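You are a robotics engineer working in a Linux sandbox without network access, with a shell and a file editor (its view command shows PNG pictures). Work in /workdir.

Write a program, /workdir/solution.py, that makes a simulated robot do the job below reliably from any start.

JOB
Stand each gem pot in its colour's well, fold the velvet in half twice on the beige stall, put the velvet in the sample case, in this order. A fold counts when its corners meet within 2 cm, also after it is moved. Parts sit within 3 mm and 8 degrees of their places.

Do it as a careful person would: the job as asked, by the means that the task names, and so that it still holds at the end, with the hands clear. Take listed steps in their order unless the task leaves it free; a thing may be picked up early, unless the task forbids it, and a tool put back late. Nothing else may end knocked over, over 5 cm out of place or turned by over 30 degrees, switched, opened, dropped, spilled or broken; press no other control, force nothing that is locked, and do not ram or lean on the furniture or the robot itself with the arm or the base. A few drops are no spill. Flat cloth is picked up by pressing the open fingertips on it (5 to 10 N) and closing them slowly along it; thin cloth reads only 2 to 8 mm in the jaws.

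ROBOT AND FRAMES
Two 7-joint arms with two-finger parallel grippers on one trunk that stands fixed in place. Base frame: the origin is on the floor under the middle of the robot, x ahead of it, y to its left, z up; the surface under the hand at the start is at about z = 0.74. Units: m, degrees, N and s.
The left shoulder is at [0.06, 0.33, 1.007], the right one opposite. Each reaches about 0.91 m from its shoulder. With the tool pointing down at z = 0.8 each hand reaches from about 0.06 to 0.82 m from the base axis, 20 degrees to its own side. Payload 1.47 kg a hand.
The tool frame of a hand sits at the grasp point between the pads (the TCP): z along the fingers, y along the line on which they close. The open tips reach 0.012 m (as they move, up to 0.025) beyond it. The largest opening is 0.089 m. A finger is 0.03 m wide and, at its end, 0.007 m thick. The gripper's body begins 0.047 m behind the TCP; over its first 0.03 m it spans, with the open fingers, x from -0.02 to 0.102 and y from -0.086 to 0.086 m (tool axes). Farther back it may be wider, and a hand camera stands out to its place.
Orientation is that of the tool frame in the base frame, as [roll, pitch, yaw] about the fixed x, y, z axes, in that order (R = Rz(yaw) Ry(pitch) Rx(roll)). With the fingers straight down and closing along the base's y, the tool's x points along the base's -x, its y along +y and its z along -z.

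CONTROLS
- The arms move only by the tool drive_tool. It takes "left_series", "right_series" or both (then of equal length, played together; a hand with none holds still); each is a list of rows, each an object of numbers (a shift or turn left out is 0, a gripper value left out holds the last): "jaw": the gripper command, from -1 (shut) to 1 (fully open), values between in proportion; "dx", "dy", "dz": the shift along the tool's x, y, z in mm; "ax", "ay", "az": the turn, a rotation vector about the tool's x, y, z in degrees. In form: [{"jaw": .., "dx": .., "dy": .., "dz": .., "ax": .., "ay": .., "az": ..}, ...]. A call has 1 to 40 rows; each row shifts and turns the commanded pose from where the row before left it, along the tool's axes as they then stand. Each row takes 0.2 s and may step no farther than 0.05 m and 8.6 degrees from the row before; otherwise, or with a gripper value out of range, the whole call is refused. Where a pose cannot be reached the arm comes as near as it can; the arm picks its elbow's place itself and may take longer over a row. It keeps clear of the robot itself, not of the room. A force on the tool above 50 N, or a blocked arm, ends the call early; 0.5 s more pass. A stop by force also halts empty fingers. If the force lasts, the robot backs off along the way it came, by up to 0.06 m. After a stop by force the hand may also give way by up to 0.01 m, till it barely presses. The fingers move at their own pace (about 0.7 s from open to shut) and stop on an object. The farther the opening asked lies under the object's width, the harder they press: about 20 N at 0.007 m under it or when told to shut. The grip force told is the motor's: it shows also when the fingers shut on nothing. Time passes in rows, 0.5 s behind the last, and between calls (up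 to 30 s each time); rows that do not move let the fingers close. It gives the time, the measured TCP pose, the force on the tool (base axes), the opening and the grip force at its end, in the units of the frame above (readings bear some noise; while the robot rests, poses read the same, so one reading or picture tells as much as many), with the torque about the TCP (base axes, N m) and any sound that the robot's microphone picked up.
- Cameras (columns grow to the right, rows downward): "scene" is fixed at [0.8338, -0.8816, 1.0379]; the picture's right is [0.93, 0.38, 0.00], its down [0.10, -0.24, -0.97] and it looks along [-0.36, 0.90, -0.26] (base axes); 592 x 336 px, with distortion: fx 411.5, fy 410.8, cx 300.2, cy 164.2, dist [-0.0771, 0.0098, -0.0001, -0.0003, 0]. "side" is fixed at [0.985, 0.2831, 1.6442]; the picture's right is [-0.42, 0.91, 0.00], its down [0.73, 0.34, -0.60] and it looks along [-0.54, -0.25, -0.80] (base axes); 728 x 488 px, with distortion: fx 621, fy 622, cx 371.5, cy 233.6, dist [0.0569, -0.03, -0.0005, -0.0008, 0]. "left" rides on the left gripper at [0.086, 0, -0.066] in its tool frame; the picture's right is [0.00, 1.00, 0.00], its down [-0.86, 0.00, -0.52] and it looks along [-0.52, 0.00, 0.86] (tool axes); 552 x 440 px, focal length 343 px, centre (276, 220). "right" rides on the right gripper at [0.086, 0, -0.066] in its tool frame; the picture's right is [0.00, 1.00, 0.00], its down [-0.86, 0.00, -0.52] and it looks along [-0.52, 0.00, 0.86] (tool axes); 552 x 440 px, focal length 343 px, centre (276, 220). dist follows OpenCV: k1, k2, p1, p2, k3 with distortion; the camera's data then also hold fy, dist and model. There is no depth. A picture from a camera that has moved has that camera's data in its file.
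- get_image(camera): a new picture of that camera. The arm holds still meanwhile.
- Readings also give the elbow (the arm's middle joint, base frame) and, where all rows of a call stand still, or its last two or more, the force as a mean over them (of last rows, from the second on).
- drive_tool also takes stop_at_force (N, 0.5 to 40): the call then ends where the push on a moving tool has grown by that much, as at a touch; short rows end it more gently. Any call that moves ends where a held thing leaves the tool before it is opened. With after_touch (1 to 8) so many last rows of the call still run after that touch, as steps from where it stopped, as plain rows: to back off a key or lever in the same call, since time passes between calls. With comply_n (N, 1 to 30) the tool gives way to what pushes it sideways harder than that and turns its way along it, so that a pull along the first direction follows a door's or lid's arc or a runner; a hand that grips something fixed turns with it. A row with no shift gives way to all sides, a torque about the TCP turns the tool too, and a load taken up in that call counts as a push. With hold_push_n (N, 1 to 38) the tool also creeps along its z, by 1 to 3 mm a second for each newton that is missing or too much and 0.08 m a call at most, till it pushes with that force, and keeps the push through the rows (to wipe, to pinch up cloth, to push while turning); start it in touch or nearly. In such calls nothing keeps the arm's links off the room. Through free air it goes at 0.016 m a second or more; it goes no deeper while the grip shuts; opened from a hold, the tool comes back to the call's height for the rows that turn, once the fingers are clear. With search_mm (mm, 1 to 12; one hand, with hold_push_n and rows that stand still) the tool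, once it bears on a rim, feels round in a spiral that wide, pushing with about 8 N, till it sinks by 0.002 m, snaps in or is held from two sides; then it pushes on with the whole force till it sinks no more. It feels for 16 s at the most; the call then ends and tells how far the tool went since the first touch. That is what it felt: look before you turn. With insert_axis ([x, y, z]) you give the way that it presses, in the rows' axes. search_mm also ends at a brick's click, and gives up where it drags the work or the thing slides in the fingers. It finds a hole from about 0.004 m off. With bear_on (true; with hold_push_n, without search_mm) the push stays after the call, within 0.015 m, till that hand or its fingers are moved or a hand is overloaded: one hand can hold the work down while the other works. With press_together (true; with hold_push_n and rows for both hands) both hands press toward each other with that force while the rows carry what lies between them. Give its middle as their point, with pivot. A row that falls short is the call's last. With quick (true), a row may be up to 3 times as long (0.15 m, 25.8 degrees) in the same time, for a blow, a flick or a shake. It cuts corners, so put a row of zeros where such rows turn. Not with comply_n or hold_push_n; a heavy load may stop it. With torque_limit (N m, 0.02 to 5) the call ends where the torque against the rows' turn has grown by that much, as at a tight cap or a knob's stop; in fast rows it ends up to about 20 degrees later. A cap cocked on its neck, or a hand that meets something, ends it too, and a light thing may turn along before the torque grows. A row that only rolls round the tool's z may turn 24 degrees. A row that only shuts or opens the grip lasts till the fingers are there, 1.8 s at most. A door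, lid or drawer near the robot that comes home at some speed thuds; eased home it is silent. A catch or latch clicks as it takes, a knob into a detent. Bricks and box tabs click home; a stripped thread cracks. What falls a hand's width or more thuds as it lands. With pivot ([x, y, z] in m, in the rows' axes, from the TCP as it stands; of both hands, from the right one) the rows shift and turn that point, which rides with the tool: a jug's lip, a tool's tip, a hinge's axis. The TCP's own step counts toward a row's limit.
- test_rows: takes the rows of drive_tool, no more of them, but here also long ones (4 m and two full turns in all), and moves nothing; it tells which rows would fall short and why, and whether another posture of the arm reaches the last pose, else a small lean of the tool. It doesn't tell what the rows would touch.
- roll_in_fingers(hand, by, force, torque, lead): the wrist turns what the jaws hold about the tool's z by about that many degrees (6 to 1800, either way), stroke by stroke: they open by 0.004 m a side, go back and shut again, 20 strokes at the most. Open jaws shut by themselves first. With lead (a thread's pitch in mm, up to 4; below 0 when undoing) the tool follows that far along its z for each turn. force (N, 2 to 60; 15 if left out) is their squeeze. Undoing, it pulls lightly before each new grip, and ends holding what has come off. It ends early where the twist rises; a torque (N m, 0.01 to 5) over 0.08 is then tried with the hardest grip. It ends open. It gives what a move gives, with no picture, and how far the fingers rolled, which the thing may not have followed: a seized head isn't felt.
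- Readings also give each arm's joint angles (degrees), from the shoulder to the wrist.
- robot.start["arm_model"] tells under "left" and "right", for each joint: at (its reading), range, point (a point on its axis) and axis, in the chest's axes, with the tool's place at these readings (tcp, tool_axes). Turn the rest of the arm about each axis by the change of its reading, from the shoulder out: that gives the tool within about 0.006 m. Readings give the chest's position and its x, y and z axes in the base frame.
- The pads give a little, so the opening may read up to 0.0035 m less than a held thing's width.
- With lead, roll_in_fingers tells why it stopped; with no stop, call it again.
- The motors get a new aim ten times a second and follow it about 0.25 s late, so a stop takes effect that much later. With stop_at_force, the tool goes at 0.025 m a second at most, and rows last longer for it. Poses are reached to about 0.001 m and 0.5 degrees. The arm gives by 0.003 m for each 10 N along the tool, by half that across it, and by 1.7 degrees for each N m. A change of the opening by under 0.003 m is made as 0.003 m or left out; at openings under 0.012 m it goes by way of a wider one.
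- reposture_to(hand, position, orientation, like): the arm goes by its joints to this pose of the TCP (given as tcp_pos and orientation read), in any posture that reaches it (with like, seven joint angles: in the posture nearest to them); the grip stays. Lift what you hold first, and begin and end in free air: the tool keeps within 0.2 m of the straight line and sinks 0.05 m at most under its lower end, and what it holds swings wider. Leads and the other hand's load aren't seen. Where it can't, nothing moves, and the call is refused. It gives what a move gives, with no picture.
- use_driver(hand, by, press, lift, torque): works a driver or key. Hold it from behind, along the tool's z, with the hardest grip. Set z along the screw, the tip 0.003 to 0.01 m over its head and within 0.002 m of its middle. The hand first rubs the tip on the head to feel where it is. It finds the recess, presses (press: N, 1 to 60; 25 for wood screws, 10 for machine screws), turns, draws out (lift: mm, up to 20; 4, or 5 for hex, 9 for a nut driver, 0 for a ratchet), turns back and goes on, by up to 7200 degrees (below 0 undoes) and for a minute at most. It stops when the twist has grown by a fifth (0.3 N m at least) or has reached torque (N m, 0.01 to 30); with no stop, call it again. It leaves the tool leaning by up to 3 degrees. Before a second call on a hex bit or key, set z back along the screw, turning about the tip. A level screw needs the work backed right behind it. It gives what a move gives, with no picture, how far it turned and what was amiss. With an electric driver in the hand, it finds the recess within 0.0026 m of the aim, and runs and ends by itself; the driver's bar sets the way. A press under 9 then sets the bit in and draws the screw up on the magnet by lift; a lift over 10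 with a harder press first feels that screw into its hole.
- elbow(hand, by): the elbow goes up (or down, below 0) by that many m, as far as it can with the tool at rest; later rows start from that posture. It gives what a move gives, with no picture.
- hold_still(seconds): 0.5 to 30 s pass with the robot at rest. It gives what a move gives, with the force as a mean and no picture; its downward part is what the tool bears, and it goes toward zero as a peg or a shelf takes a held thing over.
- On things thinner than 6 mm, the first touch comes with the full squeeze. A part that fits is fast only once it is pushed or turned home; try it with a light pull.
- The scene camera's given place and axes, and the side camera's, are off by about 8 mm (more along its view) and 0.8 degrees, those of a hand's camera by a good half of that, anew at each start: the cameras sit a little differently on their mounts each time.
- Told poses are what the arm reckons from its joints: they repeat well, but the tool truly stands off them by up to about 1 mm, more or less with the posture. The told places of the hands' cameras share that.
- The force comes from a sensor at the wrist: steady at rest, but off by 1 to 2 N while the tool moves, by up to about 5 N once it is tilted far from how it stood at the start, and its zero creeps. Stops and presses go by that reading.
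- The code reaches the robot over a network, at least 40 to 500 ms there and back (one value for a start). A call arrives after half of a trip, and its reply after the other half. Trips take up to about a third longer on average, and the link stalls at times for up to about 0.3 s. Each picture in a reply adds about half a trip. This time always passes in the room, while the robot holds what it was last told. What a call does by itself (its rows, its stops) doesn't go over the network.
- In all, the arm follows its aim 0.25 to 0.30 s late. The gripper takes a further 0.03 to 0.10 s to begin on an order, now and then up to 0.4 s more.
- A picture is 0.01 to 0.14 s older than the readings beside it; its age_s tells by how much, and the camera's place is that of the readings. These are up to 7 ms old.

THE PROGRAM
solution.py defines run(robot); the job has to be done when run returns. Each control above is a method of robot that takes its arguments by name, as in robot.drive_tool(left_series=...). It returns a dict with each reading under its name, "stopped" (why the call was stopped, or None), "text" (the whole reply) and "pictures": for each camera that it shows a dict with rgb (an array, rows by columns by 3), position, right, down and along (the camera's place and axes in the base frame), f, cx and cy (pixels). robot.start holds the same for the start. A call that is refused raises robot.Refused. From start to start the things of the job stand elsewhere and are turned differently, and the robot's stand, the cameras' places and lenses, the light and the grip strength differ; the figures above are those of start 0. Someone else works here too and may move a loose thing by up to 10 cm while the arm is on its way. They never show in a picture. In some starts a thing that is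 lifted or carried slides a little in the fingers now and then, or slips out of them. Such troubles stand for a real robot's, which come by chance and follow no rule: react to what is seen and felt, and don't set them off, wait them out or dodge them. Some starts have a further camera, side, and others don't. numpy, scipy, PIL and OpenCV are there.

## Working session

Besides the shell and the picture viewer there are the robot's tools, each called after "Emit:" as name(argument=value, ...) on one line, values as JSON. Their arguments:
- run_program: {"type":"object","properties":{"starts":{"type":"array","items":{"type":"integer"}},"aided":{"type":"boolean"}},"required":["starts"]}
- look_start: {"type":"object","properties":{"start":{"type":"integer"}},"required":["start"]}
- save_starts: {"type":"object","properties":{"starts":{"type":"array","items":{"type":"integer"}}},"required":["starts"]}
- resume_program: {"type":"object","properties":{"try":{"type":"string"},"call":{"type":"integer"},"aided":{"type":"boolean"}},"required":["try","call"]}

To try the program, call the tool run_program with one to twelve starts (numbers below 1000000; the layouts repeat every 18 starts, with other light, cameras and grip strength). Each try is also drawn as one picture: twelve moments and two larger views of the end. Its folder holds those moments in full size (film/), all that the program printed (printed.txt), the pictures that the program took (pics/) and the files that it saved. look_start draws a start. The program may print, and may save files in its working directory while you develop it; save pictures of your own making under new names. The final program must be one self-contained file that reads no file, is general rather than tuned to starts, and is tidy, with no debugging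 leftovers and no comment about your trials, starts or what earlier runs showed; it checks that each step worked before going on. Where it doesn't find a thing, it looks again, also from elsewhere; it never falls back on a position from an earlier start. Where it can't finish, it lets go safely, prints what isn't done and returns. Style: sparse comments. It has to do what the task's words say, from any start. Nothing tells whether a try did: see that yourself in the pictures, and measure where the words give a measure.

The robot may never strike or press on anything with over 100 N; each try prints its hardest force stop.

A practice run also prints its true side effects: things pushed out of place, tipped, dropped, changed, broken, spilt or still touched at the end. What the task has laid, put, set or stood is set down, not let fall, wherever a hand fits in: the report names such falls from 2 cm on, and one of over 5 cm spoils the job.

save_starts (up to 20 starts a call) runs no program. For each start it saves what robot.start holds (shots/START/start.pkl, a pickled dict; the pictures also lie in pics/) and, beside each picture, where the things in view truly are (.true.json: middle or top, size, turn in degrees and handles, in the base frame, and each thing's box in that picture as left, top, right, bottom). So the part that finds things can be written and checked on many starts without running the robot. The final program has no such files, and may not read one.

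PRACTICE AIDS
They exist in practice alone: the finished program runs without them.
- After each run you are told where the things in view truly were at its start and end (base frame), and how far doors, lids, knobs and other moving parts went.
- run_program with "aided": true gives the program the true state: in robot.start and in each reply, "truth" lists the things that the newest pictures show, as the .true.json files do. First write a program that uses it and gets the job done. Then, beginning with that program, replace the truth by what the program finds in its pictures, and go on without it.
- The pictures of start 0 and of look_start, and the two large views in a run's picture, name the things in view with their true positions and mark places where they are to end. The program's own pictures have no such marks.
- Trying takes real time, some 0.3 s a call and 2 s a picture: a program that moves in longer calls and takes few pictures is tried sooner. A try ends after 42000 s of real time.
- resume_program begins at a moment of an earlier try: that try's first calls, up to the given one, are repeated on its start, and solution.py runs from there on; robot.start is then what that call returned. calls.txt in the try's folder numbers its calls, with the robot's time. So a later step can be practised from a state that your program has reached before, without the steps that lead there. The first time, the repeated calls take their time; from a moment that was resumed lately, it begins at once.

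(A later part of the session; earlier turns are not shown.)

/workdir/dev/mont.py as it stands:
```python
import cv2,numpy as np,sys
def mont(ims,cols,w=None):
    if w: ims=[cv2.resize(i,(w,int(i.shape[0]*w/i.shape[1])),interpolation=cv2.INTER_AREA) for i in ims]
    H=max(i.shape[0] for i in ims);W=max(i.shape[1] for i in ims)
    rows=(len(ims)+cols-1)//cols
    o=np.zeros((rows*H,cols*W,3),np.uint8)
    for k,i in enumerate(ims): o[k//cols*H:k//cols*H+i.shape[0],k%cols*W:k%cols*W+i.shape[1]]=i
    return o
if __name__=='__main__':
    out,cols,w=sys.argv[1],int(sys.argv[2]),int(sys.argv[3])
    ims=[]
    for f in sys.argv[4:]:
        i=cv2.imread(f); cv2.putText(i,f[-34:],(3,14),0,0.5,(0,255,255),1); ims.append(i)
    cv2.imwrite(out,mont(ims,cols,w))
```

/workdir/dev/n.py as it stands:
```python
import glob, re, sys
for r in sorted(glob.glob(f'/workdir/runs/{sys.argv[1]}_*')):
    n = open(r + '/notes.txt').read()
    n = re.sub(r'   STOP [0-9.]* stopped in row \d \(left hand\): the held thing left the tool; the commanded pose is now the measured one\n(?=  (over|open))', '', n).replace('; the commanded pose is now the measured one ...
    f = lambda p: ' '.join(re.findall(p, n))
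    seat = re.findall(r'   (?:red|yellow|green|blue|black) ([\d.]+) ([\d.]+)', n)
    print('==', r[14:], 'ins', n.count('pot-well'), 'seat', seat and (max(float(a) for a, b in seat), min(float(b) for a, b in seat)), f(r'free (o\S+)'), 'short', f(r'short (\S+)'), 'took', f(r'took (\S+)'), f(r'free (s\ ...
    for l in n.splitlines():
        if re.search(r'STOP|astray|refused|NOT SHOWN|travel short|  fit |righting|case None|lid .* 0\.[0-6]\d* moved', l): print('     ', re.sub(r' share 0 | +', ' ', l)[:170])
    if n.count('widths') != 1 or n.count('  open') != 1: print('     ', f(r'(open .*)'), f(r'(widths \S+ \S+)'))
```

Emit:
run_program(starts=[203,212,213,214,215,216,217,218,219,220,226,227], aided=true)

```text
start 203: the program ran to its end; ended at 482 s after 181 calls; force stops 0; side effects: none; picture: runs/056_start203/film.png
truly, at the start (base frame, m): red gem pot middle [0.539, -0.222, 0.757], turned 74.0 degrees; yellow gem pot middle [0.559, -0.149, 0.757], turned -112.0 degrees; green gem pot middle [0.618, -0.131, 0.757], turned 157.0 degrees; blue gem pot middle [0.465, -0.108, 0.757], turned 157.0 degrees; black gem pot middle [0.389, -0.224, 0.757], turned -34.0 degrees; velvet middle [0.428, 0.125, 0.74], its own corners [[0.261, 0.292, 0.741], [0.264, -0.031, 0.741], [0.586, -0.035, 0.742], [0.584, 0.288, 0.741]], 100% lying open; beige stall top [0.585, -0.09, 0.74], turned -90.0 degrees; sample case top [0.48, -0.405, 0.746], turned -90.0 degrees; sample case middle [0.448, -0.405, 0.755], turned -90.0 degrees
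truly, at the end (base frame, m): red gem pot middle [0.337, -0.31, 0.763], turned 75.0 degrees; yellow gem pot middle [0.337, -0.358, 0.763], turned -112.0 degrees; green gem pot middle [0.337, -0.405, 0.763], turned 156.0 degrees; blue gem pot middle [0.337, -0.452, 0.763], turned 153.0 degrees; black gem pot middle [0.337, -0.5, 0.763], turned -34.0 degrees; velvet middle [0.476, -0.401, 0.75], its own corners [[0.397, -0.32, 0.752], [0.399, -0.332, 0.747], [0.398, -0.325, 0.748], [0.4, -0.326, 0.749]], 26% lying open; beige stall top [0.585, -0.09, 0.74], turned -90.0 degrees; sample case top [0.48, -0.405, 0.746], turned -90.0 degrees; sample case middle [0.448, -0.405, 0.755], turned -90.0 degrees

start 212: the program ran to its end; ended at 438 s after 203 calls; force stops 0; side effects: none; picture: runs/056_start212/film.png
truly, at the start (base frame, m): red gem pot middle [0.548, -0.095, 0.757], turned -148.0 degrees; yellow gem pot middle [0.379, -0.052, 0.757], turned 45.0 degrees; green gem pot middle [0.478, 0.017, 0.757], turned -8.0 degrees; blue gem pot middle [0.395, 0.032, 0.757], turned 175.0 degrees; black gem pot middle [0.573, -0.002, 0.757], turned -45.0 degrees; velvet middle [0.469, 0.314, 0.74], its own corners [[0.378, 0.532, 0.741], [0.257, 0.232, 0.741], [0.554, 0.105, 0.742], [0.675, 0.405, 0.741]], 100% lying open; beige stall top [0.585, 0.06, 0.74], turned -90.0 degrees; sample case top [0.48, -0.255, 0.746], turned -90.0 degrees; sample case middle [0.448, -0.255, 0.755], turned -90.0 degrees
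truly, at the end (base frame, m): red gem pot middle [0.338, -0.161, 0.763], turned -148.0 degrees; yellow gem pot middle [0.338, -0.208, 0.763], turned 45.0 degrees; green gem pot middle [0.337, -0.254, 0.763], turned -8.0 degrees; blue gem pot middle [0.337, -0.302, 0.763], turned 175.0 degrees; black gem pot middle [0.337, -0.348, 0.763], turned -45.0 degrees; velvet middle [0.476, -0.248, 0.75], its own corners [[0.398, -0.17, 0.752], [0.398, -0.176, 0.747], [0.398, -0.17, 0.748], [0.402, -0.174, 0.749]], 26% lying open; beige stall top [0.585, 0.06, 0.74], turned -90.0 degrees; sample case top [0.48, -0.255, 0.746], turned -90.0 degrees; sample case middle [0.448, -0.255, 0.755], turned -90.0 degrees
Not done: putting the velvet in the case (the velvet's corners do not meet).

start 213: the program ran to its end; ended at 403 s after 182 calls; force stops 0; side effects: none; picture: runs/056_start213/film.png
truly, at the start (base frame, m): red gem pot middle [0.466, -0.101, 0.757], turned -52.0 degrees; yellow gem pot middle [0.445, -0.166, 0.757], turned 130.0 degrees; green gem pot middle [0.353, -0.092, 0.757], turned 88.0 degrees; blue gem pot middle [0.326, -0.035, 0.757], turned 72.0 degrees; black gem pot middle [0.55, -0.117, 0.757], turned -51.0 degrees; velvet middle [0.403, 0.168, 0.74], its own corners [[0.25, 0.348, 0.741], [0.227, 0.025, 0.741], [0.548, -0.004, 0.742], [0.572, 0.318, 0.741]], 100% lying open; beige stall top [0.535, -0.04, 0.74], turned -90.0 degrees; sample case top [0.43, -0.355, 0.746], turned -90.0 degrees; sample case middle [0.398, -0.355, 0.755], turned -90.0 degrees
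truly, at the end (base frame, m): red gem pot middle [0.288, -0.261, 0.763], turned -51.0 degrees; yellow gem pot middle [0.288, -0.309, 0.763], turned 130.0 degrees; green gem pot middle [0.288, -0.355, 0.763], turned 88.0 degrees; blue gem pot middle [0.288, -0.402, 0.763], turned 72.0 degrees; black gem pot middle [0.288, -0.45, 0.763], turned -51.0 degrees; velvet middle [0.426, -0.356, 0.75], its own corners [[0.351, -0.274, 0.753], [0.356, -0.277, 0.747], [0.354, -0.271, 0.749], [0.357, -0.278, 0.749]], 27% lying open; beige stall top [0.535, -0.04, 0.74], turned -90.0 degrees; sample case top [0.43, -0.355, 0.746], turned -90.0 degrees; sample case middle [0.398, -0.355, 0.755], turned -90.0 degrees

start 214: the program ran to its end; ended at 487 s after 208 calls; force stops 0; side effects: none; picture: runs/056_start214/film.png
truly, at the start (base frame, m): red gem pot middle [0.765, -0.116, 0.757], turned 177.0 degrees; yellow gem pot middle [0.702, -0.055, 0.757], turned -60.0 degrees; green gem pot middle [0.598, -0.038, 0.757], turned -23.0 degrees; blue gem pot middle [0.571, -0.097, 0.757], turned -174.0 degrees; black gem pot middle [0.5, -0.081, 0.757], turned 59.0 degrees; velvet middle [0.617, 0.24, 0.74], its own corners [[0.425, 0.378, 0.741], [0.479, 0.059, 0.741], [0.799, 0.108, 0.742], [0.744, 0.426, 0.741]], 100% lying open; beige stall top [0.735, 0.01, 0.74], turned -90.0 degrees; sample case top [0.63, -0.305, 0.746], turned -90.0 degrees; sample case middle [0.598, -0.305, 0.755], turned -90.0 degrees
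truly, at the end (base frame, m): red gem pot middle [0.488, -0.21, 0.763], turned 87.0 degrees; yellow gem pot middle [0.488, -0.257, 0.763], turned -105.0 degrees; green gem pot middle [0.488, -0.304, 0.763], turned -29.0 degrees; blue gem pot middle [0.488, -0.352, 0.763], turned -174.0 degrees; black gem pot middle [0.487, -0.399, 0.763], turned 59.0 degrees; velvet middle [0.616, -0.296, 0.75], its own corners [[0.528, -0.225, 0.752], [0.534, -0.236, 0.747], [0.53, -0.228, 0.748], [0.533, -0.228, 0.749]], 26% lying open; beige stall top [0.735, 0.01, 0.74], turned -90.0 degrees; sample case top [0.63, -0.305, 0.746], turned -90.0 degrees; sample case middle [0.598, -0.305, 0.755], turned -90.0 degrees

start 215: the program ran to its end; ended at 462 s after 221 calls; force stops 0; side effects: none; picture: runs/056_start215/film.png
truly, at the start (base frame, m): red gem pot middle [0.493, -0.046, 0.757], turned 62.0 degrees; yellow gem pot middle [0.39, -0.025, 0.757], turned 92.0 degrees; green gem pot middle [0.594, -0.034, 0.757], turned -29.0 degrees; blue gem pot middle [0.445, 0.013, 0.757], turned -120.0 degrees; black gem pot middle [0.614, 0.036, 0.757], turned 121.0 degrees; velvet middle [0.574, 0.282, 0.74], its own corners [[0.436, 0.473, 0.741], [0.387, 0.154, 0.741], [0.705, 0.099, 0.742], [0.754, 0.418, 0.741]], 100% lying open; beige stall top [0.685, 0.06, 0.74], turned -90.0 degrees; sample case top [0.58, -0.255, 0.746], turned -90.0 degrees; sample case middle [0.548, -0.255, 0.755], turned -90.0 degrees
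truly, at the end (base frame, m): red gem pot middle [0.438, -0.16, 0.763], turned 62.0 degrees; yellow gem pot middle [0.438, -0.208, 0.763], turned 77.0 degrees; green gem pot middle [0.437, -0.255, 0.763], turned -28.0 degrees; blue gem pot middle [0.438, -0.301, 0.763], turned -118.0 degrees; black gem pot middle [0.438, -0.348, 0.763], turned 121.0 degrees; velvet middle [0.578, -0.252, 0.75], its own corners [[0.499, -0.172, 0.752], [0.501, -0.184, 0.747], [0.501, -0.175, 0.748], [0.5, -0.178, 0.749]], 27% lying open; beige stall top [0.685, 0.06, 0.74], turned -90.0 degrees; sample case top [0.58, -0.255, 0.746], turned -90.0 degrees; sample case middle [0.548, -0.255, 0.755], turned -90.0 degrees

start 216: the program ran to its end; ended at 478 s after 194 calls; force stops 0; side effects: none; picture: runs/056_start216/film.png
truly, at the start (base frame, m): red gem pot middle [0.438, -0.116, 0.757], turned 13.0 degrees; yellow gem pot middle [0.518, -0.004, 0.757], turned 174.0 degrees; green gem pot middle [0.558, -0.113, 0.757], turned 95.0 degrees; blue gem pot middle [0.67, -0.032, 0.757], turned -133.0 degrees; black gem pot middle [0.489, -0.057, 0.757], turned 158.0 degrees; velvet middle [0.636, 0.237, 0.74], its own corners [[0.438, 0.367, 0.741], [0.506, 0.05, 0.741], [0.823, 0.112, 0.742], [0.755, 0.428, 0.741]], 100% lying open; beige stall top [0.735, 0.01, 0.74], turned -90.0 degrees; sample case top [0.63, -0.305, 0.746], turned -90.0 degrees; sample case middle [0.598, -0.305, 0.755], turned -90.0 degrees
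truly, at the end (base frame, m): red gem pot middle [0.487, -0.211, 0.763], turned 13.0 degrees; yellow gem pot middle [0.488, -0.258, 0.763], turned 174.0 degrees; green gem pot middle [0.488, -0.305, 0.763], turned 95.0 degrees; blue gem pot middle [0.488, -0.351, 0.763], turned -132.0 degrees; black gem pot middle [0.488, -0.399, 0.763], turned 158.0 degrees; velvet middle [0.616, -0.297, 0.75], its own corners [[0.537, -0.217, 0.753], [0.543, -0.223, 0.747], [0.541, -0.217, 0.749], [0.542, -0.22, 0.749]], 26% lying open; beige stall top [0.735, 0.01, 0.74], turned -90.0 degrees; sample case top [0.63, -0.305, 0.746], turned -90.0 degrees; sample case middle [0.598, -0.305, 0.755], turned -90.0 degrees

start 217: the program ran to its end; ended at 380 s after 184 calls; force stops 0; side effects: none; picture: runs/056_start217/film.png
truly, at the start (base frame, m): red gem pot middle [0.37, -0.108, 0.757], turned 71.0 degrees; yellow gem pot middle [0.388, -0.017, 0.757], turned 141.0 degrees; green gem pot middle [0.284, -0.004, 0.757], turned -135.0 degrees; blue gem pot middle [0.645, -0.116, 0.757], turned -135.0 degrees; black gem pot middle [0.588, -0.078, 0.757], turned 169.0 degrees; velvet middle [0.49, 0.246, 0.74], its own corners [[0.351, 0.437, 0.741], [0.303, 0.117, 0.741], [0.622, 0.063, 0.742], [0.669, 0.383, 0.741]], 100% lying open; beige stall top [0.585, 0.01, 0.74], turned -90.0 degrees; sample case top [0.48, -0.305, 0.746], turned -90.0 degrees; sample case middle [0.448, -0.305, 0.755], turned -90.0 degrees
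truly, at the end (base frame, m): red gem pot middle [0.337, -0.211, 0.763], turned 71.0 degrees; yellow gem pot middle [0.338, -0.258, 0.763], turned 141.0 degrees; green gem pot middle [0.338, -0.304, 0.763], turned -135.0 degrees; blue gem pot middle [0.337, -0.353, 0.763], turned -135.0 degrees; black gem pot middle [0.338, -0.399, 0.763], turned 169.0 degrees; velvet middle [0.484, -0.307, 0.75], its own corners [[0.403, -0.228, 0.752], [0.405, -0.238, 0.747], [0.404, -0.232, 0.748], [0.407, -0.234, 0.749]], 26% lying open; beige stall top [0.585, 0.01, 0.74], turned -90.0 degrees; sample case top [0.48, -0.305, 0.746], turned -90.0 degrees; sample case middle [0.448, -0.305, 0.755], turned -90.0 degrees

start 218: the program ran to its end; ended at 441 s after 193 calls; force stops 0; side effects: none; picture: runs/056_start218/film.png
truly, at the start (base frame, m): red gem pot middle [0.62, -0.119, 0.757], turned -50.0 degrees; yellow gem pot middle [0.426, -0.132, 0.757], turned -62.0 degrees; green gem pot middle [0.451, 0.004, 0.757], turned -163.0 degrees; blue gem pot middle [0.722, -0.057, 0.757], turned -49.0 degrees; black gem pot middle [0.51, -0.049, 0.757], turned 79.0 degrees; velvet middle [0.549, 0.227, 0.74], its own corners [[0.398, 0.408, 0.741], [0.371, 0.086, 0.741], [0.693, 0.053, 0.742], [0.719, 0.376, 0.741]], 100% lying open; beige stall top [0.635, 0.01, 0.74], turned -90.0 degrees; sample case top [0.53, -0.305, 0.746], turned -90.0 degrees; sample case middle [0.498, -0.305, 0.755], turned -90.0 degrees
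truly, at the end (base frame, m): red gem pot middle [0.386, -0.211, 0.763], turned -49.0 degrees; yellow gem pot middle [0.387, -0.258, 0.763], turned -62.0 degrees; green gem pot middle [0.387, -0.304, 0.763], turned -163.0 degrees; blue gem pot middle [0.387, -0.353, 0.763], turned -110.0 degrees; black gem pot middle [0.387, -0.4, 0.763], turned 79.0 degrees; velvet middle [0.522, -0.299, 0.75], its own corners [[0.439, -0.224, 0.752], [0.442, -0.236, 0.747], [0.439, -0.228, 0.748], [0.441, -0.228, 0.749]], 26% lying open; beige stall top [0.635, 0.01, 0.74], turned -90.0 degrees; sample case top [0.53, -0.305, 0.746], turned -90.0 degrees; sample case middle [0.498, -0.305, 0.755], turned -90.0 degrees

start 219: the program ran to its end; ended at 494 s after 232 calls; force stops 0; side effects: none; picture: runs/056_start219/film.png
truly, at the start (base frame, m): red gem pot middle [0.69, -0.01, 0.757], turned -22.0 degrees; yellow gem pot middle [0.434, -0.118, 0.757], turned -145.0 degrees; green gem pot middle [0.633, -0.008, 0.757], turned -17.0 degrees; blue gem pot middle [0.638, -0.117, 0.757], turned 22.0 degrees; black gem pot middle [0.579, -0.045, 0.757], turned 1.0 degrees; velvet middle [0.672, 0.196, 0.74], its own corners [[0.459, 0.299, 0.741], [0.568, -0.006, 0.741], [0.874, 0.097, 0.742], [0.765, 0.401, 0.741]], 100% lying open; beige stall top [0.735, 0.01, 0.74], turned -90.0 degrees; sample case top [0.63, -0.305, 0.746], turned -90.0 degrees; sample case middle [0.598, -0.305, 0.755], turned -90.0 degrees
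truly, at the end (base frame, m): red gem pot middle [0.487, -0.21, 0.763], turned -82.0 degrees; yellow gem pot middle [0.488, -0.258, 0.763], turned -145.0 degrees; green gem pot middle [0.488, -0.304, 0.763], turned -17.0 degrees; blue gem pot middle [0.487, -0.352, 0.763], turned 22.0 degrees; black gem pot middle [0.486, -0.399, 0.763], turned 8.0 degrees; velvet middle [0.619, -0.296, 0.75], its own corners [[0.54, -0.214, 0.752], [0.546, -0.222, 0.747], [0.543, -0.217, 0.749], [0.546, -0.219, 0.749]], 26% lying open; beige stall top [0.735, 0.01, 0.74], turned -90.0 degrees; sample case top [0.63, -0.305, 0.746], turned -90.0 degrees; sample case middle [0.598, -0.305, 0.755], turned -90.0 degrees

start 220: the program ran to its end; ended at 393 s after 185 calls; force stops 0; side effects: none; picture: runs/056_start220/film.png
truly, at the start (base frame, m): red gem pot middle [0.43, -0.083, 0.757], turned 94.0 degrees; yellow gem pot middle [0.666, -0.091, 0.757], turned -141.0 degrees; green gem pot middle [0.595, -0.114, 0.757], turned -28.0 degrees; blue gem pot middle [0.551, -0.055, 0.757], turned 0.0 degrees; black gem pot middle [0.426, -0.005, 0.757], turned -85.0 degrees; velvet middle [0.501, 0.251, 0.74], its own corners [[0.323, 0.407, 0.741], [0.346, 0.084, 0.741], [0.669, 0.101, 0.742], [0.645, 0.424, 0.741]], 100% lying open; beige stall top [0.635, 0.01, 0.74], turned -90.0 degrees; sample case top [0.53, -0.305, 0.746], turned -90.0 degrees; sample case middle [0.498, -0.305, 0.755], turned -90.0 degrees
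truly, at the end (base frame, m): red gem pot middle [0.388, -0.21, 0.763], turned 94.0 degrees; yellow gem pot middle [0.388, -0.258, 0.763], turned -141.0 degrees; green gem pot middle [0.388, -0.305, 0.763], turned -28.0 degrees; blue gem pot middle [0.388, -0.352, 0.763], turned 0.0 degrees; black gem pot middle [0.388, -0.399, 0.763], turned -81.0 degrees; velvet middle [0.527, -0.302, 0.75], its own corners [[0.443, -0.225, 0.752], [0.451, -0.235, 0.747], [0.449, -0.228, 0.748], [0.447, -0.228, 0.749]], 26% lying open; beige stall top [0.635, 0.01, 0.74], turned -90.0 degrees; sample case top [0.53, -0.305, 0.746], turned -90.0 degrees; sample case middle [0.498, -0.305, 0.755], turned -90.0 degrees

start 226: the program ran to its end; ended at 388 s after 183 calls; force stops 0; side effects: none; picture: runs/056_start226/film.png
truly, at the start (base frame, m): red gem pot middle [0.687, 0.049, 0.757], turned -117.0 degrees; yellow gem pot middle [0.487, -0.008, 0.757], turned -77.0 degrees; green gem pot middle [0.338, -0.052, 0.757], turned 94.0 degrees; blue gem pot middle [0.422, 0.111, 0.757], turned 75.0 degrees; black gem pot middle [0.508, 0.088, 0.757], turned -22.0 degrees; velvet middle [0.495, 0.316, 0.74], its own corners [[0.314, 0.468, 0.741], [0.344, 0.146, 0.741], [0.666, 0.17, 0.742], [0.635, 0.492, 0.741]], 100% lying open; beige stall top [0.635, 0.11, 0.74], turned -90.0 degrees; sample case top [0.53, -0.205, 0.746], turned -90.0 degrees; sample case middle [0.498, -0.205, 0.755], turned -90.0 degrees
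truly, at the end (base frame, m): red gem pot middle [0.388, -0.111, 0.763], turned 153.0 degrees; yellow gem pot middle [0.388, -0.157, 0.763], turned -77.0 degrees; green gem pot middle [0.388, -0.205, 0.763], turned 94.0 degrees; blue gem pot middle [0.388, -0.251, 0.763], turned 75.0 degrees; black gem pot middle [0.388, -0.298, 0.763], turned -22.0 degrees; velvet middle [0.532, -0.205, 0.75], its own corners [[0.452, -0.126, 0.752], [0.457, -0.135, 0.747], [0.455, -0.128, 0.748], [0.455, -0.129, 0.749]], 26% lying open; beige stall top [0.635, 0.11, 0.74], turned -90.0 degrees; sample case top [0.53, -0.205, 0.746], turned -90.0 degrees; sample case middle [0.498, -0.205, 0.755], turned -90.0 degrees

start 227: the program ran to its end; ended at 475 s after 199 calls; force stops 0; side effects: none; picture: runs/056_start227/film.png
truly, at the start (base frame, m): red gem pot middle [0.476, -0.143, 0.757], turned 96.0 degrees; yellow gem pot middle [0.624, -0.115, 0.757], turned 88.0 degrees; green gem pot middle [0.696, -0.133, 0.757], turned -112.0 degrees; blue gem pot middle [0.484, -0.073, 0.757], turned 152.0 degrees; black gem pot middle [0.414, -0.119, 0.757], turned -70.0 degrees; velvet middle [0.598, 0.193, 0.74], its own corners [[0.482, 0.399, 0.741], [0.397, 0.087, 0.741], [0.707, -0.004, 0.742], [0.792, 0.308, 0.741]], 100% lying open; beige stall top [0.685, -0.04, 0.74], turned -90.0 degrees; sample case top [0.58, -0.355, 0.746], turned -90.0 degrees; sample case middle [0.548, -0.355, 0.755], turned -90.0 degrees
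truly, at the end (base frame, m): red gem pot middle [0.438, -0.26, 0.763], turned 96.0 degrees; yellow gem pot middle [0.438, -0.308, 0.763], turned 88.0 degrees; green gem pot middle [0.438, -0.354, 0.763], turned -112.0 degrees; blue gem pot middle [0.438, -0.402, 0.763], turned 151.0 degrees; black gem pot middle [0.438, -0.448, 0.763], turned -70.0 degrees; velvet middle [0.568, -0.327, 0.75], its own corners [[0.48, -0.262, 0.753], [0.484, -0.259, 0.747], [0.484, -0.255, 0.748], [0.486, -0.263, 0.749]], 27% lying open; beige stall top [0.685, -0.04, 0.74], turned -90.0 degrees; sample case top [0.58, -0.355, 0.746], turned -90.0 degrees; sample case middle [0.548, -0.355, 0.755], turned -90.0 degrees
Not done: putting the velvet in the case (the velvet does not lie wholly in the case).
```

```bash
cd /workdir; python3 dev/n.py 056
```

```text
== 056_start203 ins 5 seat (1.1, 0.67) o[-1,-1] short 13 2 took 2.3 11.6 s[0,-2,4,-2] t[-1,2,0,-1] SP 7 s[-6,6,-1,0] t[1,-1,0,-2] SP 13 [81,87][-84,-81] 
== 056_start212 ins 5 seat (1.1, 0.71) o[-1,-1] short 10 4 took 2.3 12.5 s[-1,0,4,-2] t[0,2,0,-3] SP 6 s[-2,4,-2,2] t[1,1,1,-3] SP 8  Not done: putting the velvet in the case (the velvet's corners do not meet).
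       tow 30 0 refused left [360, 550, 990] it found no way there; nothing moved
       refused right [416, -254, 942] it found no way there; nothing moved
       refused right [458, -254, 941] it found no way there; nothing moved
       refused right [374, -254, 934] it found no way there; nothing moved
       refused right [418, -263, 942] it found no way there; nothing moved
       refused right [418, -246, 942] it found no way there; nothing moved
       refused right [424, -269, 942] it found no way there; nothing moved
       refused right [424, -240, 942] it found no way there; nothing moved
       refused right [322, 67, 1041] it found no way there; nothing moved
       refused right [384, 67, 1036] it found no way there; nothing moved
       refused right [437, -161, 1041] it found no way there; nothing moved
       refused right [477, -209, 1036] it found no way there; nothing moved
       refused right [397, -113, 1034] it found no way there; nothing moved
       refused right [435, -163, 1041] it found no way there; nothing moved
       refused right [440, -159, 1041] it found no way there; nothing moved
       refused right [435, -166, 1041] it found no way there; nothing moved
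       refused right [443, -159, 1041] it found no way there; nothing moved
== 056_start213 ins 5 seat (2.8, 0.64) o[-1,-1] short 16 6 took 2.3 12.0 s[-2,0,5,-3] t[1,1,0,-2] SP 8 s[-1,2,-4,3] t[4,-2,1,-3] SP 8 [83,85][-93,-85] 
       slant 55 refused left [224, 436, 966] it found no way there; nothing moved
== 056_start214 ins 5 seat (1.5, 0.67) o[-2,-2] short 13 0 took 2.6 12.2 s[1,-2,4,-2] t[1,1,1,-2] SP 7 s[-4,7,-1,-1] t[3,-3,1,-2] SP 13 [75,96][-104,-82] 
      green -90 0 lid [82.6, -22.9] 0.0 moved 6
       fit green [512, -9, 756] tilt 2 to 70 | err [0, 0, -1] [0, 1, -1] true tilt 0 yaw -29.0
       fit green [512, -8, 756] tilt 1 to -66 | err [0, 1, -1] [0, 1, -1] true tilt 0 yaw -29.0
== 056_start215 ins 5 seat (1.5, 0.69) o[0,-1] short 14 4 took 2.4 12.0 s[0,-2,4,-2] t[0,0,0,0] SP 7 s[-5,7,-2,1] t[1,-1,-1,0] SP 13 [83,84][-87,-83] 
       astray right [437, -236, 827] [156, 145, 1] 0.1
       STOP 87.9 stopped in row 5 (right hand): the held thing left the tool
       fit green [594, -39, 756] tilt 1 to -126 | err [0, 0, -1] [0, 0, -1] true tilt 0 yaw -28.0
      blue -90 0 lid [-0.4, -4.0] 0.24 moved 7
       fit blue [445, 13, 756] tilt 1 to -52 | err [0, 0, -1] [0, 0, -1] true tilt 0 yaw -120.0
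== 056_start216 ins 5 seat (1.7, 0.67) o[-1,0] short 12 5 took 2.4 12.4 s[-2,-1,4,-2] t[0,1,1,-2] SP 7 s[-2,4,-2,1] t[4,-2,0,-1] SP 10 [71,91][-98,-75] 
== 056_start217 ins 5 seat (1.3, 0.65) o[-1,-1] short 11 3 took 2.4 12.5 s[0,-1,4,-2] t[1,1,0,-2] SP 6 s[-5,5,-1,1] t[2,0,1,-2] SP 11 [91,81][-78,-88] 
== 056_start218 ins 5 seat (1.3, 0.6) o[-1,-1] short 12 2 took 2.3 12.2 s[2,-3,3,-1] t[0,1,0,-1] SP 8 s[-5,7,-1,-1] t[1,-2,1,-1] SP 13 [83,91][-92,-83] 
      green -90 0 lid [47.8, -0.9] 0.0 moved 7
       fit green [398, 10, 756] tilt 4 to 55 | err [0, 0, -1] [0, 0, -1] true tilt 0 yaw -163.0
== 056_start219 ins 5 seat (1.1, 0.67) o[-3,1] short 10 4 took 2.9 12.4 s[-2,-1,4,-2] t[2,0,1,-3] SP 7 s[-4,4,-1,1] t[4,-2,1,-2] SP 11 [73,92][-96,-75] 
       astray right [486, -378, 828] [92, 218, 0] 5.0
       STOP 119.4 stopped in row 8 (right hand): the held thing left the tool
       fit black [578, -107, 755] tilt 13 to -31 | err [-3, 2, -2] [0, 1, -1] true tilt 0 yaw 2.0
       fit black [672, -109, 756] tilt 8 to -153 | err [0, 2, -1] [-1, 1, -1] true tilt 0 yaw 7.0
       fit black [671, -110, 755] tilt 4 to 60 | err [-1, 1, -2] [-1, 2, -1] true tilt 0 yaw 7.0
== 056_start220 ins 6 seat (1.2, 0.66) o[1,-2] short 12 2 took 2.3 12.0 s[1,-2,3,-2] t[0,1,-1,0] SP 6 s[-4,6,-1,-1] t[5,-4,-2,1] SP 14 [84,85][-89,-83] 
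== 056_start226 ins 5 seat (1.6, 0.73) o[-1,-1] short 12 2 took 2.5 11.9 s[0,-2,4,-1] t[2,0,-1,0] SP 6 s[-4,6,-2,-1] t[3,-2,0,0] SP 11 [87,81][-80,-86] 
== 056_start227 ins 8 seat (1.4, 0.66) o[0,-2] short 10 5 took 2.4 11.9 s[-2,0,5,-3] t[1,1,-1,-1] SP 9 s[2,-1,-5,3] t[4,-1,0,-3] SP 9 [78,120][-102,-63] Not done: putting the velvet in the case (the velvet does not lie wholly in the case).
```

```bash
cd /workdir && tail -6 runs/056_start227/log.txt; tail -4 runs/056_start227/notes.txt;  tail -6 runs/053_start209/log.txt; python3 dev/mont.py /tmp/m.png 4 480 $(ls runs/056_start227/pics/*.png | tail -4) $(ls runs/053_start209/pics/*.png | tail -4)
```

```text
438.4 left 40 [562, 501, 788] [0.0, -0.3, -0.1] 12 {}
444.6 left 26 [566, 348, 790] [1.1, -0.0, 0.9] 11 {}
449.3 left 19 [572, -23, 801] [2.5, 0.4, 0.5] 11 {}
457.2 left 29 [572, -346, 790] [3.9, 0.6, 0.6] 11 {}
460.9 left 11 [572, -326, 870] [3.7, -0.0, 0.7] 35 {}
468.5 left 2 [360, 550, 990] [0.4, -0.4, -0.1] 89 {}
 tow 54 3 | free s[2,-1,-5,3] t[4,-1,0,-3] SP 9 top 33
  fold 2 [164, 163, 163, 165] 319 1.04
  in bay [78, 120] [-102, -63]
Not done: putting the velvet in the case (the velvet does not lie wholly in the case).
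346.1 left 40 [565, 500, 788] [-0.4, -0.0, -0.5] 3 {}
351.9 left 26 [568, 348, 789] [0.0, 0.7, -0.0] 3 {}
356.3 left 19 [570, -26, 799] [0.7, 0.9, -1.4] 3 {}
363.4 left 29 [569, -349, 787] [0.7, 0.6, -2.8] 3 {}
366.3 left 11 [569, -330, 866] [0.4, -0.3, -2.9] 35 {}
371.7 left 2 [360, 550, 990] [-0.2, 0.2, -0.3] 89 {}
```

View /tmp/m.png

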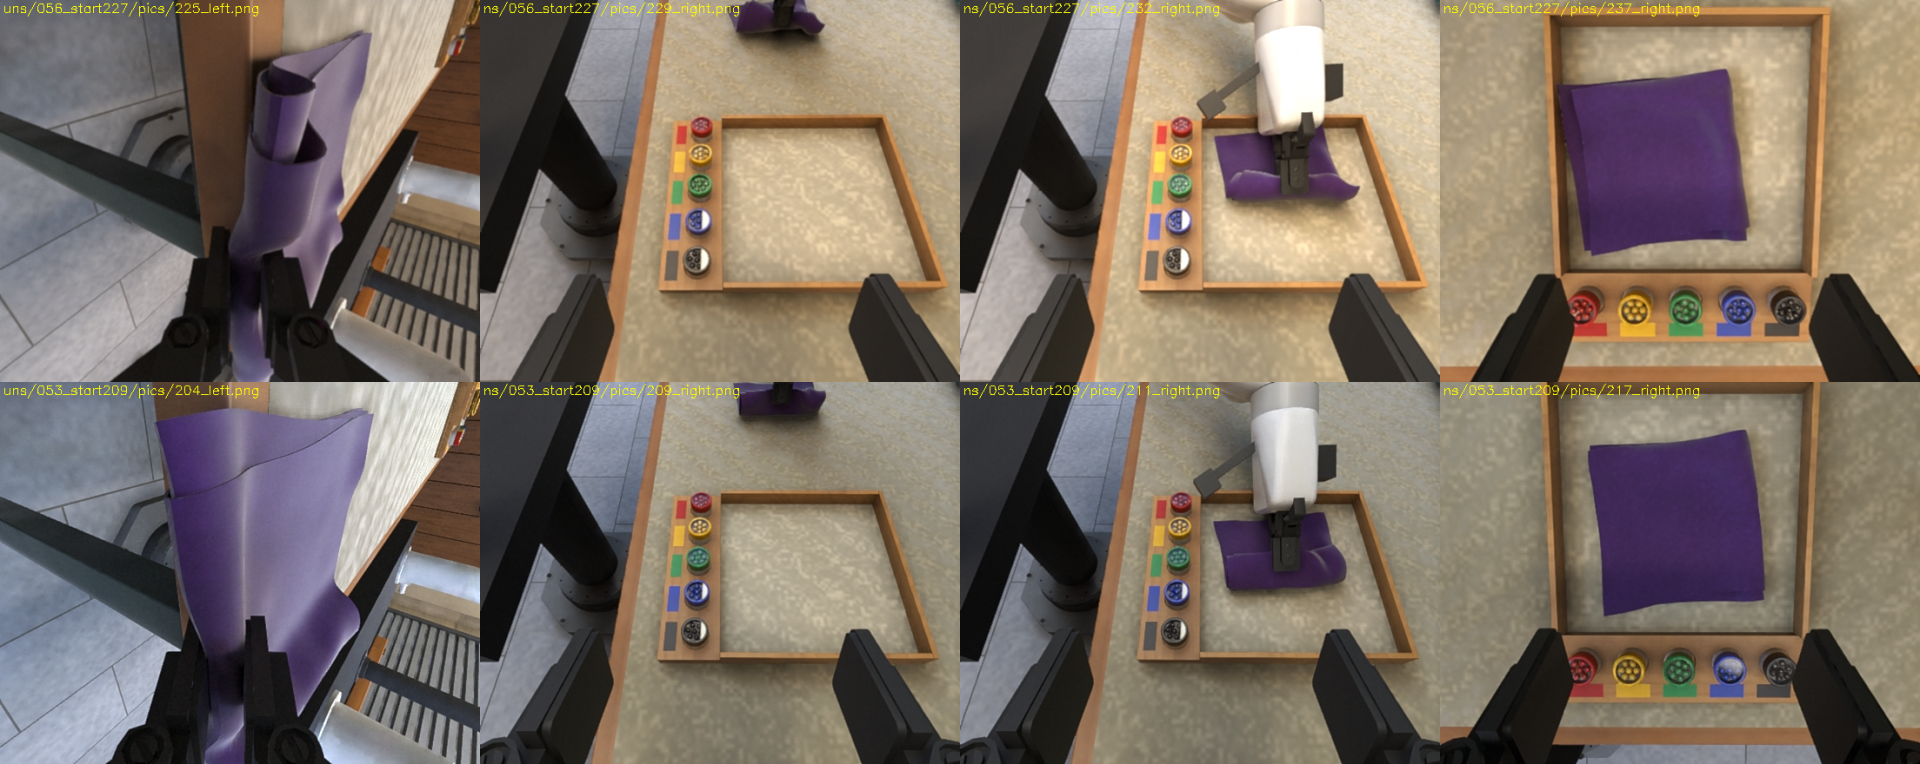

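```bash
cd /workdir && ls && wc -l src/*.py && cat src/a_head.py src/b_rig.py
```

```text
__pycache__
dev
pics
runs
shots
solution.py
src
start0
   72 src/a_head.py
  205 src/b_rig.py
  153 src/c_view.py
  346 src/d_find.py
  359 src/e_pots.py
  295 src/f_velvet.py
   20 src/g_main.py
 1450 total
"""Stands the gem pots in their wells, folds the velvet twice and lays it in the sample case."""
import contextlib
import itertools

import cv2
import numpy as np
from scipy import ndimage
from scipy.optimize import least_squares, linear_sum_assignment
from scipy.spatial.transform import Rotation as Rot

HANDS = ('left', 'right')
SIDE = {'left': 1, 'right': -1}
TABLE = 0.74
OPEN = 0.089
UP = np.array([0., 0., 1.])
CAM_AT = np.array([0.086, 0., -0.066])
CAM_AXES = Rot.from_matrix([[0, -0.854, -0.52], [1, 0, 0], [0, -0.52, 0.854]])


class Trouble(Exception):
    pass


# ---------------------------------------------------------------- geometry

def unit(v):
    v = np.asarray(v, float)
    return v / np.linalg.norm(v)


def at(p, z=0.):
    return np.array([p[0], p[1], z], float)


def heading(v):
    return float(np.degrees(np.arctan2(v[1], v[0])))


def toward(angle):
    return np.array([np.cos(np.radians(angle)), np.sin(np.radians(angle)), 0.])


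def wrap(angle, period=360):
    return (angle + period / 2) % period - period / 2


def gap(p, q):
    return float(np.hypot(p[0] - q[0], p[1] - q[1]))


def spin(angle):
    return Rot.from_euler('z', angle, degrees=True)


def pointing(yaw, lean=0., way=None):
    """Tool pointing down with its camera side toward yaw; the fingertips lean toward way."""
    axis = toward((yaw if way is None else way) - 90)
    return Rot.from_rotvec(lean * axis, degrees=True) * spin(yaw) * Rot.from_euler('x', 180, degrees=True)


def tip_length(width):
    """How far the fingertips stand beyond the TCP; they swing on 55 mm links."""
    return np.sqrt(0.055 ** 2 - (width / 2 - 0.0085) ** 2) - 0.0292


def by_tips(p, R, width=0.):
    return np.asarray(p) - R.apply([0, 0, tip_length(width)])


def viewpoint(target, yaw, lean, distance):
    R = pointing(yaw, lean)
    return at(target, TABLE) - distance * (R * CAM_AXES).apply(UP) - R.apply(CAM_AT), R

# ---------------------------------------------------------------- moving

class Arm:
    """Kinematics of one arm, for choosing poses and postures that it can take."""

    def __init__(self, model, chest):
        self.zero, self.limits = np.radians(model['at']), np.radians(model['range'])
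        self.points, self.tcp = np.array(model['point']) + chest, np.array(model['tcp']) + chest
        self.axes = np.array([unit(a) for a in model['axis']])
        self.tool = np.array(model['tool_axes']).T
        self.shoulder = self.points[0]

    def forward(self, q):
        R, t, points, axes = np.eye(3), np.zeros(3), [], []
        turns = Rot.from_rotvec(self.axes * (q - self.zero)[:, None]).as_matrix()
        for point, axis, turn in zip(self.points, self.axes, turns):
            points.append(R @ point + t)
            axes.append(R @ axis)
            t, R = t + R @ (point - turn @ point), R @ turn
        return R @ self.tcp + t, R @ self.tool, np.array(points), np.array(axes)

    def solve(self, p, R):
        """Joint angles for a pose, with the elbow up as far as may be; None if out of reach."""
        R = R.as_matrix()
        wrist = p - 0.25 * R[:, 2] - self.shoulder
        if np.linalg.norm(wrist) > 0.697:
            return None
        for swivel in (0, 0.6, -0.6):
            q = np.array([self.axes[0][2] * np.arctan2(wrist[1], wrist[0]) - swivel, 0.2, swivel, 2, 0, 0.9, 0])
            _, now, _, axes = self.forward(q)
            q[6] = np.arctan2(np.cross(now[:, 0], R[:, 0]) @ axes[6], now[:, 0] @ R[:, 0])
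            for step in range(50):
                tcp, now, points, axes = self.forward(q)
                miss = np.r_[p - tcp, 0.3 * Rot.from_matrix(R @ now.T).as_rotvec()]
                if np.linalg.norm(miss) < 2e-4:
                    return np.degrees(q)
                keep = 0.1 * (step < 25)
                J = np.vstack([np.cross(axes, tcp - points).T, 0.3 * axes.T, keep * np.eye(7)[2]])
                d = np.linalg.solve(J.T @ J + 1e-4 * np.eye(7), J.T @ np.r_[miss, keep * (swivel - q[2])])
                q = np.clip(q + d * 0.4 / max(np.abs(d).max(), 0.4), self.limits[:, 0] + 0.05, self.limits[:, 1] - 0.05)
        return None


class Rig:
    """The robot, moved by poses in the base frame."""

    HIGH = TABLE + 0.13

    def __init__(self, robot):
        self.robot, self.state = robot, robot.start
        if 'left_tcp_pos' not in self.state: self.state = robot.hold_still(seconds=0.5)  #D
        chest = np.array(self.state['chest position'])
        self.arms = {h: Arm(robot.start['arm_model'][h], chest) for h in HANDS}
        self.aim = {h: self.pose(h) for h in HANDS}
        self.asked = dict.fromkeys(HANDS, OPEN)
        self.mounts = {h: np.zeros(6) for h in HANDS}

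    def pose(self, hand):
        return (np.array(self.state[hand + '_tcp_pos']),
                Rot.from_euler('xyz', self.state[hand + '_orientation'], degrees=True))

    def width(self, hand):
        return max(self.state[hand + '_width'], 0.)

    def load(self, hand):
        return np.array([self.state[hand + '_wrist_force'], self.state[hand + '_moment']])

    def holds(self, hand):
        return self.width(hand) > 1.2 * self.asked[hand] + 0.0012

    def reaches(self, hand, p, R):
        return self.arms[hand].solve(p, R) is not None

    @staticmethod
    def row(shift=(0, 0, 0), turn=(0, 0, 0), width=None):
        row = dict(zip(('dx', 'dy', 'dz', 'ax', 'ay', 'az'), map(float, [*np.multiply(shift, 1000), *turn])))
        if width is not None:
            row['jaw'] = float(np.clip(2 * width / OPEN - 1, -1, 1))
        return row

    def drive(self, rows, **options):
        """Plays the rows and tells why they were stopped, if they were."""
        self.state = self.robot.drive_tool(**{h + '_series': r for h, r in rows.items()}, **options)
        for hand in rows:
            p, R = self.aim[hand]
            for r in rows[hand]:
                p = p + R.apply([r['dx'], r['dy'], r['dz']]) / 1000
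                R = R * Rot.from_rotvec([r['ax'], r['ay'], r['az']], degrees=True)
                if 'jaw' in r:
                    self.asked[hand] = (r['jaw'] + 1) / 2 * OPEN
            q, S = self.pose(hand)
            astray = np.linalg.norm(p - q) > 0.006 or (R.inv() * S).magnitude() > 0.04
            self.aim[hand] = (q, S) if astray or self.state['stopped'] or 'hold_push_n' in options else (p, R)
            open('log.txt', 'a').write(f"{self.state['time']} {hand} {len(rows[hand])} {mm(q)} {mm(q - p, 1)} {mm(self.width(hand))} {options}\n")  #D
            if np.linalg.norm(p - q) > 0.009 and not options: print('   astray', hand, mm(p), mm(q - p), round(np.degrees((R.inv() * S).magnitude()), 1))  #D
        if self.state['stopped'] and 'stop_at_force' not in options: print('   STOP', self.state['time'], self.state['stopped'][:110])  #D
        if 'passed its limit' in (self.state['stopped'] or ''):
            raise Trouble('a hand ran into something')
        return self.state['stopped']

    def follow(self, stations, step=0.04, turn=8., **options):
        """Straight from station to station; each maps hands to (place, attitude[, opening])."""
        last = dict(self.aim)
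        rows = {h: [] for h in stations[0]}
        for station in stations:
            moves = {h: (s[0] - last[h][0], (last[h][1].inv() * s[1]).as_rotvec(degrees=True)) for h, s in station.items()}
            n = int(max(max(np.linalg.norm(d) / step, np.linalg.norm(a) / turn) for d, a in moves.values())) + 1
            for h, (d, a) in moves.items():
                for k in range(n):
                    R = last[h][1] * Rot.from_rotvec(a * k / n, degrees=True)
                    rows[h].append(self.row(R.inv().apply(d / n), a / n, *station[h][2:]))
                last[h] = station[h][:2]
        for k in range(0, max(map(len, rows.values())), 40):
            if self.drive({h: r[k:k + 40] for h, r in rows.items()}, **options):
                break
        return self.state['stopped']

    def move(self, hand, *stations, **options):
        return self.follow([{hand: s} for s in stations], **options)

    def grip(self, hands, width, rows=2):
        return self.drive({h: [self.row(width=width)] * rows for h in hands})

    def trim(self, poses, within=0.0006):
        """Takes out what the arms are left off by after a move."""
        for _ in range(2):
            if all(gap(self.pose(h)[0], p) < within for h, (p, _) in poses.items()):
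                break
            self.aim.update({h: (self.pose(h)[0], self.aim[h][1]) for h in poses})
            self.follow([poses])
        self.aim.update({h: (self.pose(h)[0], self.aim[h][1]) for h in poses})

    def rise(self, hand, z=HIGH):
        for _ in range(2):
            p, R = self.aim[hand]
            if p[2] < z - 0.01:
                self.move(hand, (at(p, z), R))

    def travel(self, hand, p, R, width=OPEN):
        """Takes a hand to a pose by way of free air, into a good posture; an empty one opens to this width."""
        over = at(p, max(p[2], self.HIGH))
        joints = self.arms[hand].solve(over, R)
        if joints is None:
            return False
        self.rise(hand)
        try:
            self.state = self.robot.reposture_to(hand=hand, position=over.tolist(), like=joints.tolist(),
                                                 orientation=R.as_euler('xyz', degrees=True).tolist())
        except self.robot.Refused as why:  #D
            print('   refused', hand, mm(over), str(why)[:150]); return False  #D
        except self.robot.Refused:
            return False
        arrived = np.linalg.norm(self.pose(hand)[0] - over) < 0.006
        if not arrived: print('   travel short', hand, mm(over), self.state['stopped'])  #D
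        self.aim[hand] = (over, R) if arrived else self.pose(hand)
        if self.holds(hand) or abs(self.width(hand) - width) < 0.003:
            width = None
        if arrived and (p[2] < self.HIGH or width):
            return not self.move(hand, (p, R, width), (p, R, width))
        return arrived

    def park(self, hand):
        p = np.array([0.36, SIDE[hand] * 0.55, TABLE + 0.25])
        if gap(self.aim[hand][0], p) > 0.02:
            self.travel(hand, p, pointing(SIDE[hand] * 60))

    def set_down(self, hand):
        """Lowers what the hand holds till it touches, and lets go."""
        if self.holds(hand):
            p, R = self.aim[hand]
            self.move(hand, (at(p, min(p[2], TABLE + 0.028)), R), step=0.003, stop_at_force=3)
            self.move(hand, *[(*self.aim[hand], self.width(hand) + w) for w in (0.003, 0.003, 0.007, 0.013)])

    def withdraw(self):
        for hand in HANDS:
            with contextlib.suppress(Trouble, self.robot.Refused):
                self.set_down(hand)
        for hand in HANDS:
            with contextlib.suppress(Trouble, self.robot.Refused):
                self.park(hand)

    def picture(self, camera):
        picture = self.robot.get_image(camera=camera)['pictures'][camera]
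        if camera in HANDS:
            return View(picture, camera, self.width(camera), self.mounts[camera])
        return View(picture)

    def look(self, hand, target, yaw, lean, distance):
        """A picture with the target in its middle, from this side or the nearest that can be reached."""
        for turn, tilt in ((0, 0), (0, -12), (0, 12), (30, 0), (-30, 0), (60, 0), (-60, 0), (-yaw, 45 - lean)):
            p, R = viewpoint(target, yaw + turn, lean + tilt, distance)
            if np.linalg.norm(p - self.aim[hand][0]) < 0.005 or self.travel(hand, p, R):
                return [self.picture(hand)]
        return []

    def look_round(self, hand, target, distance):
        """Up to three pictures of the target from well apart."""
        views = []
        for yaw, lean in ((-90, 0), (0, 0), (90, 0), (45, 58), (-45, 58), (0, 30), (-140, 0), (140, 0)):
            p, R = viewpoint(target, yaw, lean, distance)
            apart = all(np.linalg.norm(p + R.apply(CAM_AT) - view.eye) > 0.4 * distance for view in views)
            if len(views) < 3 and apart and self.travel(hand, p, R):
                views.append(self.picture(hand))
        return views
```

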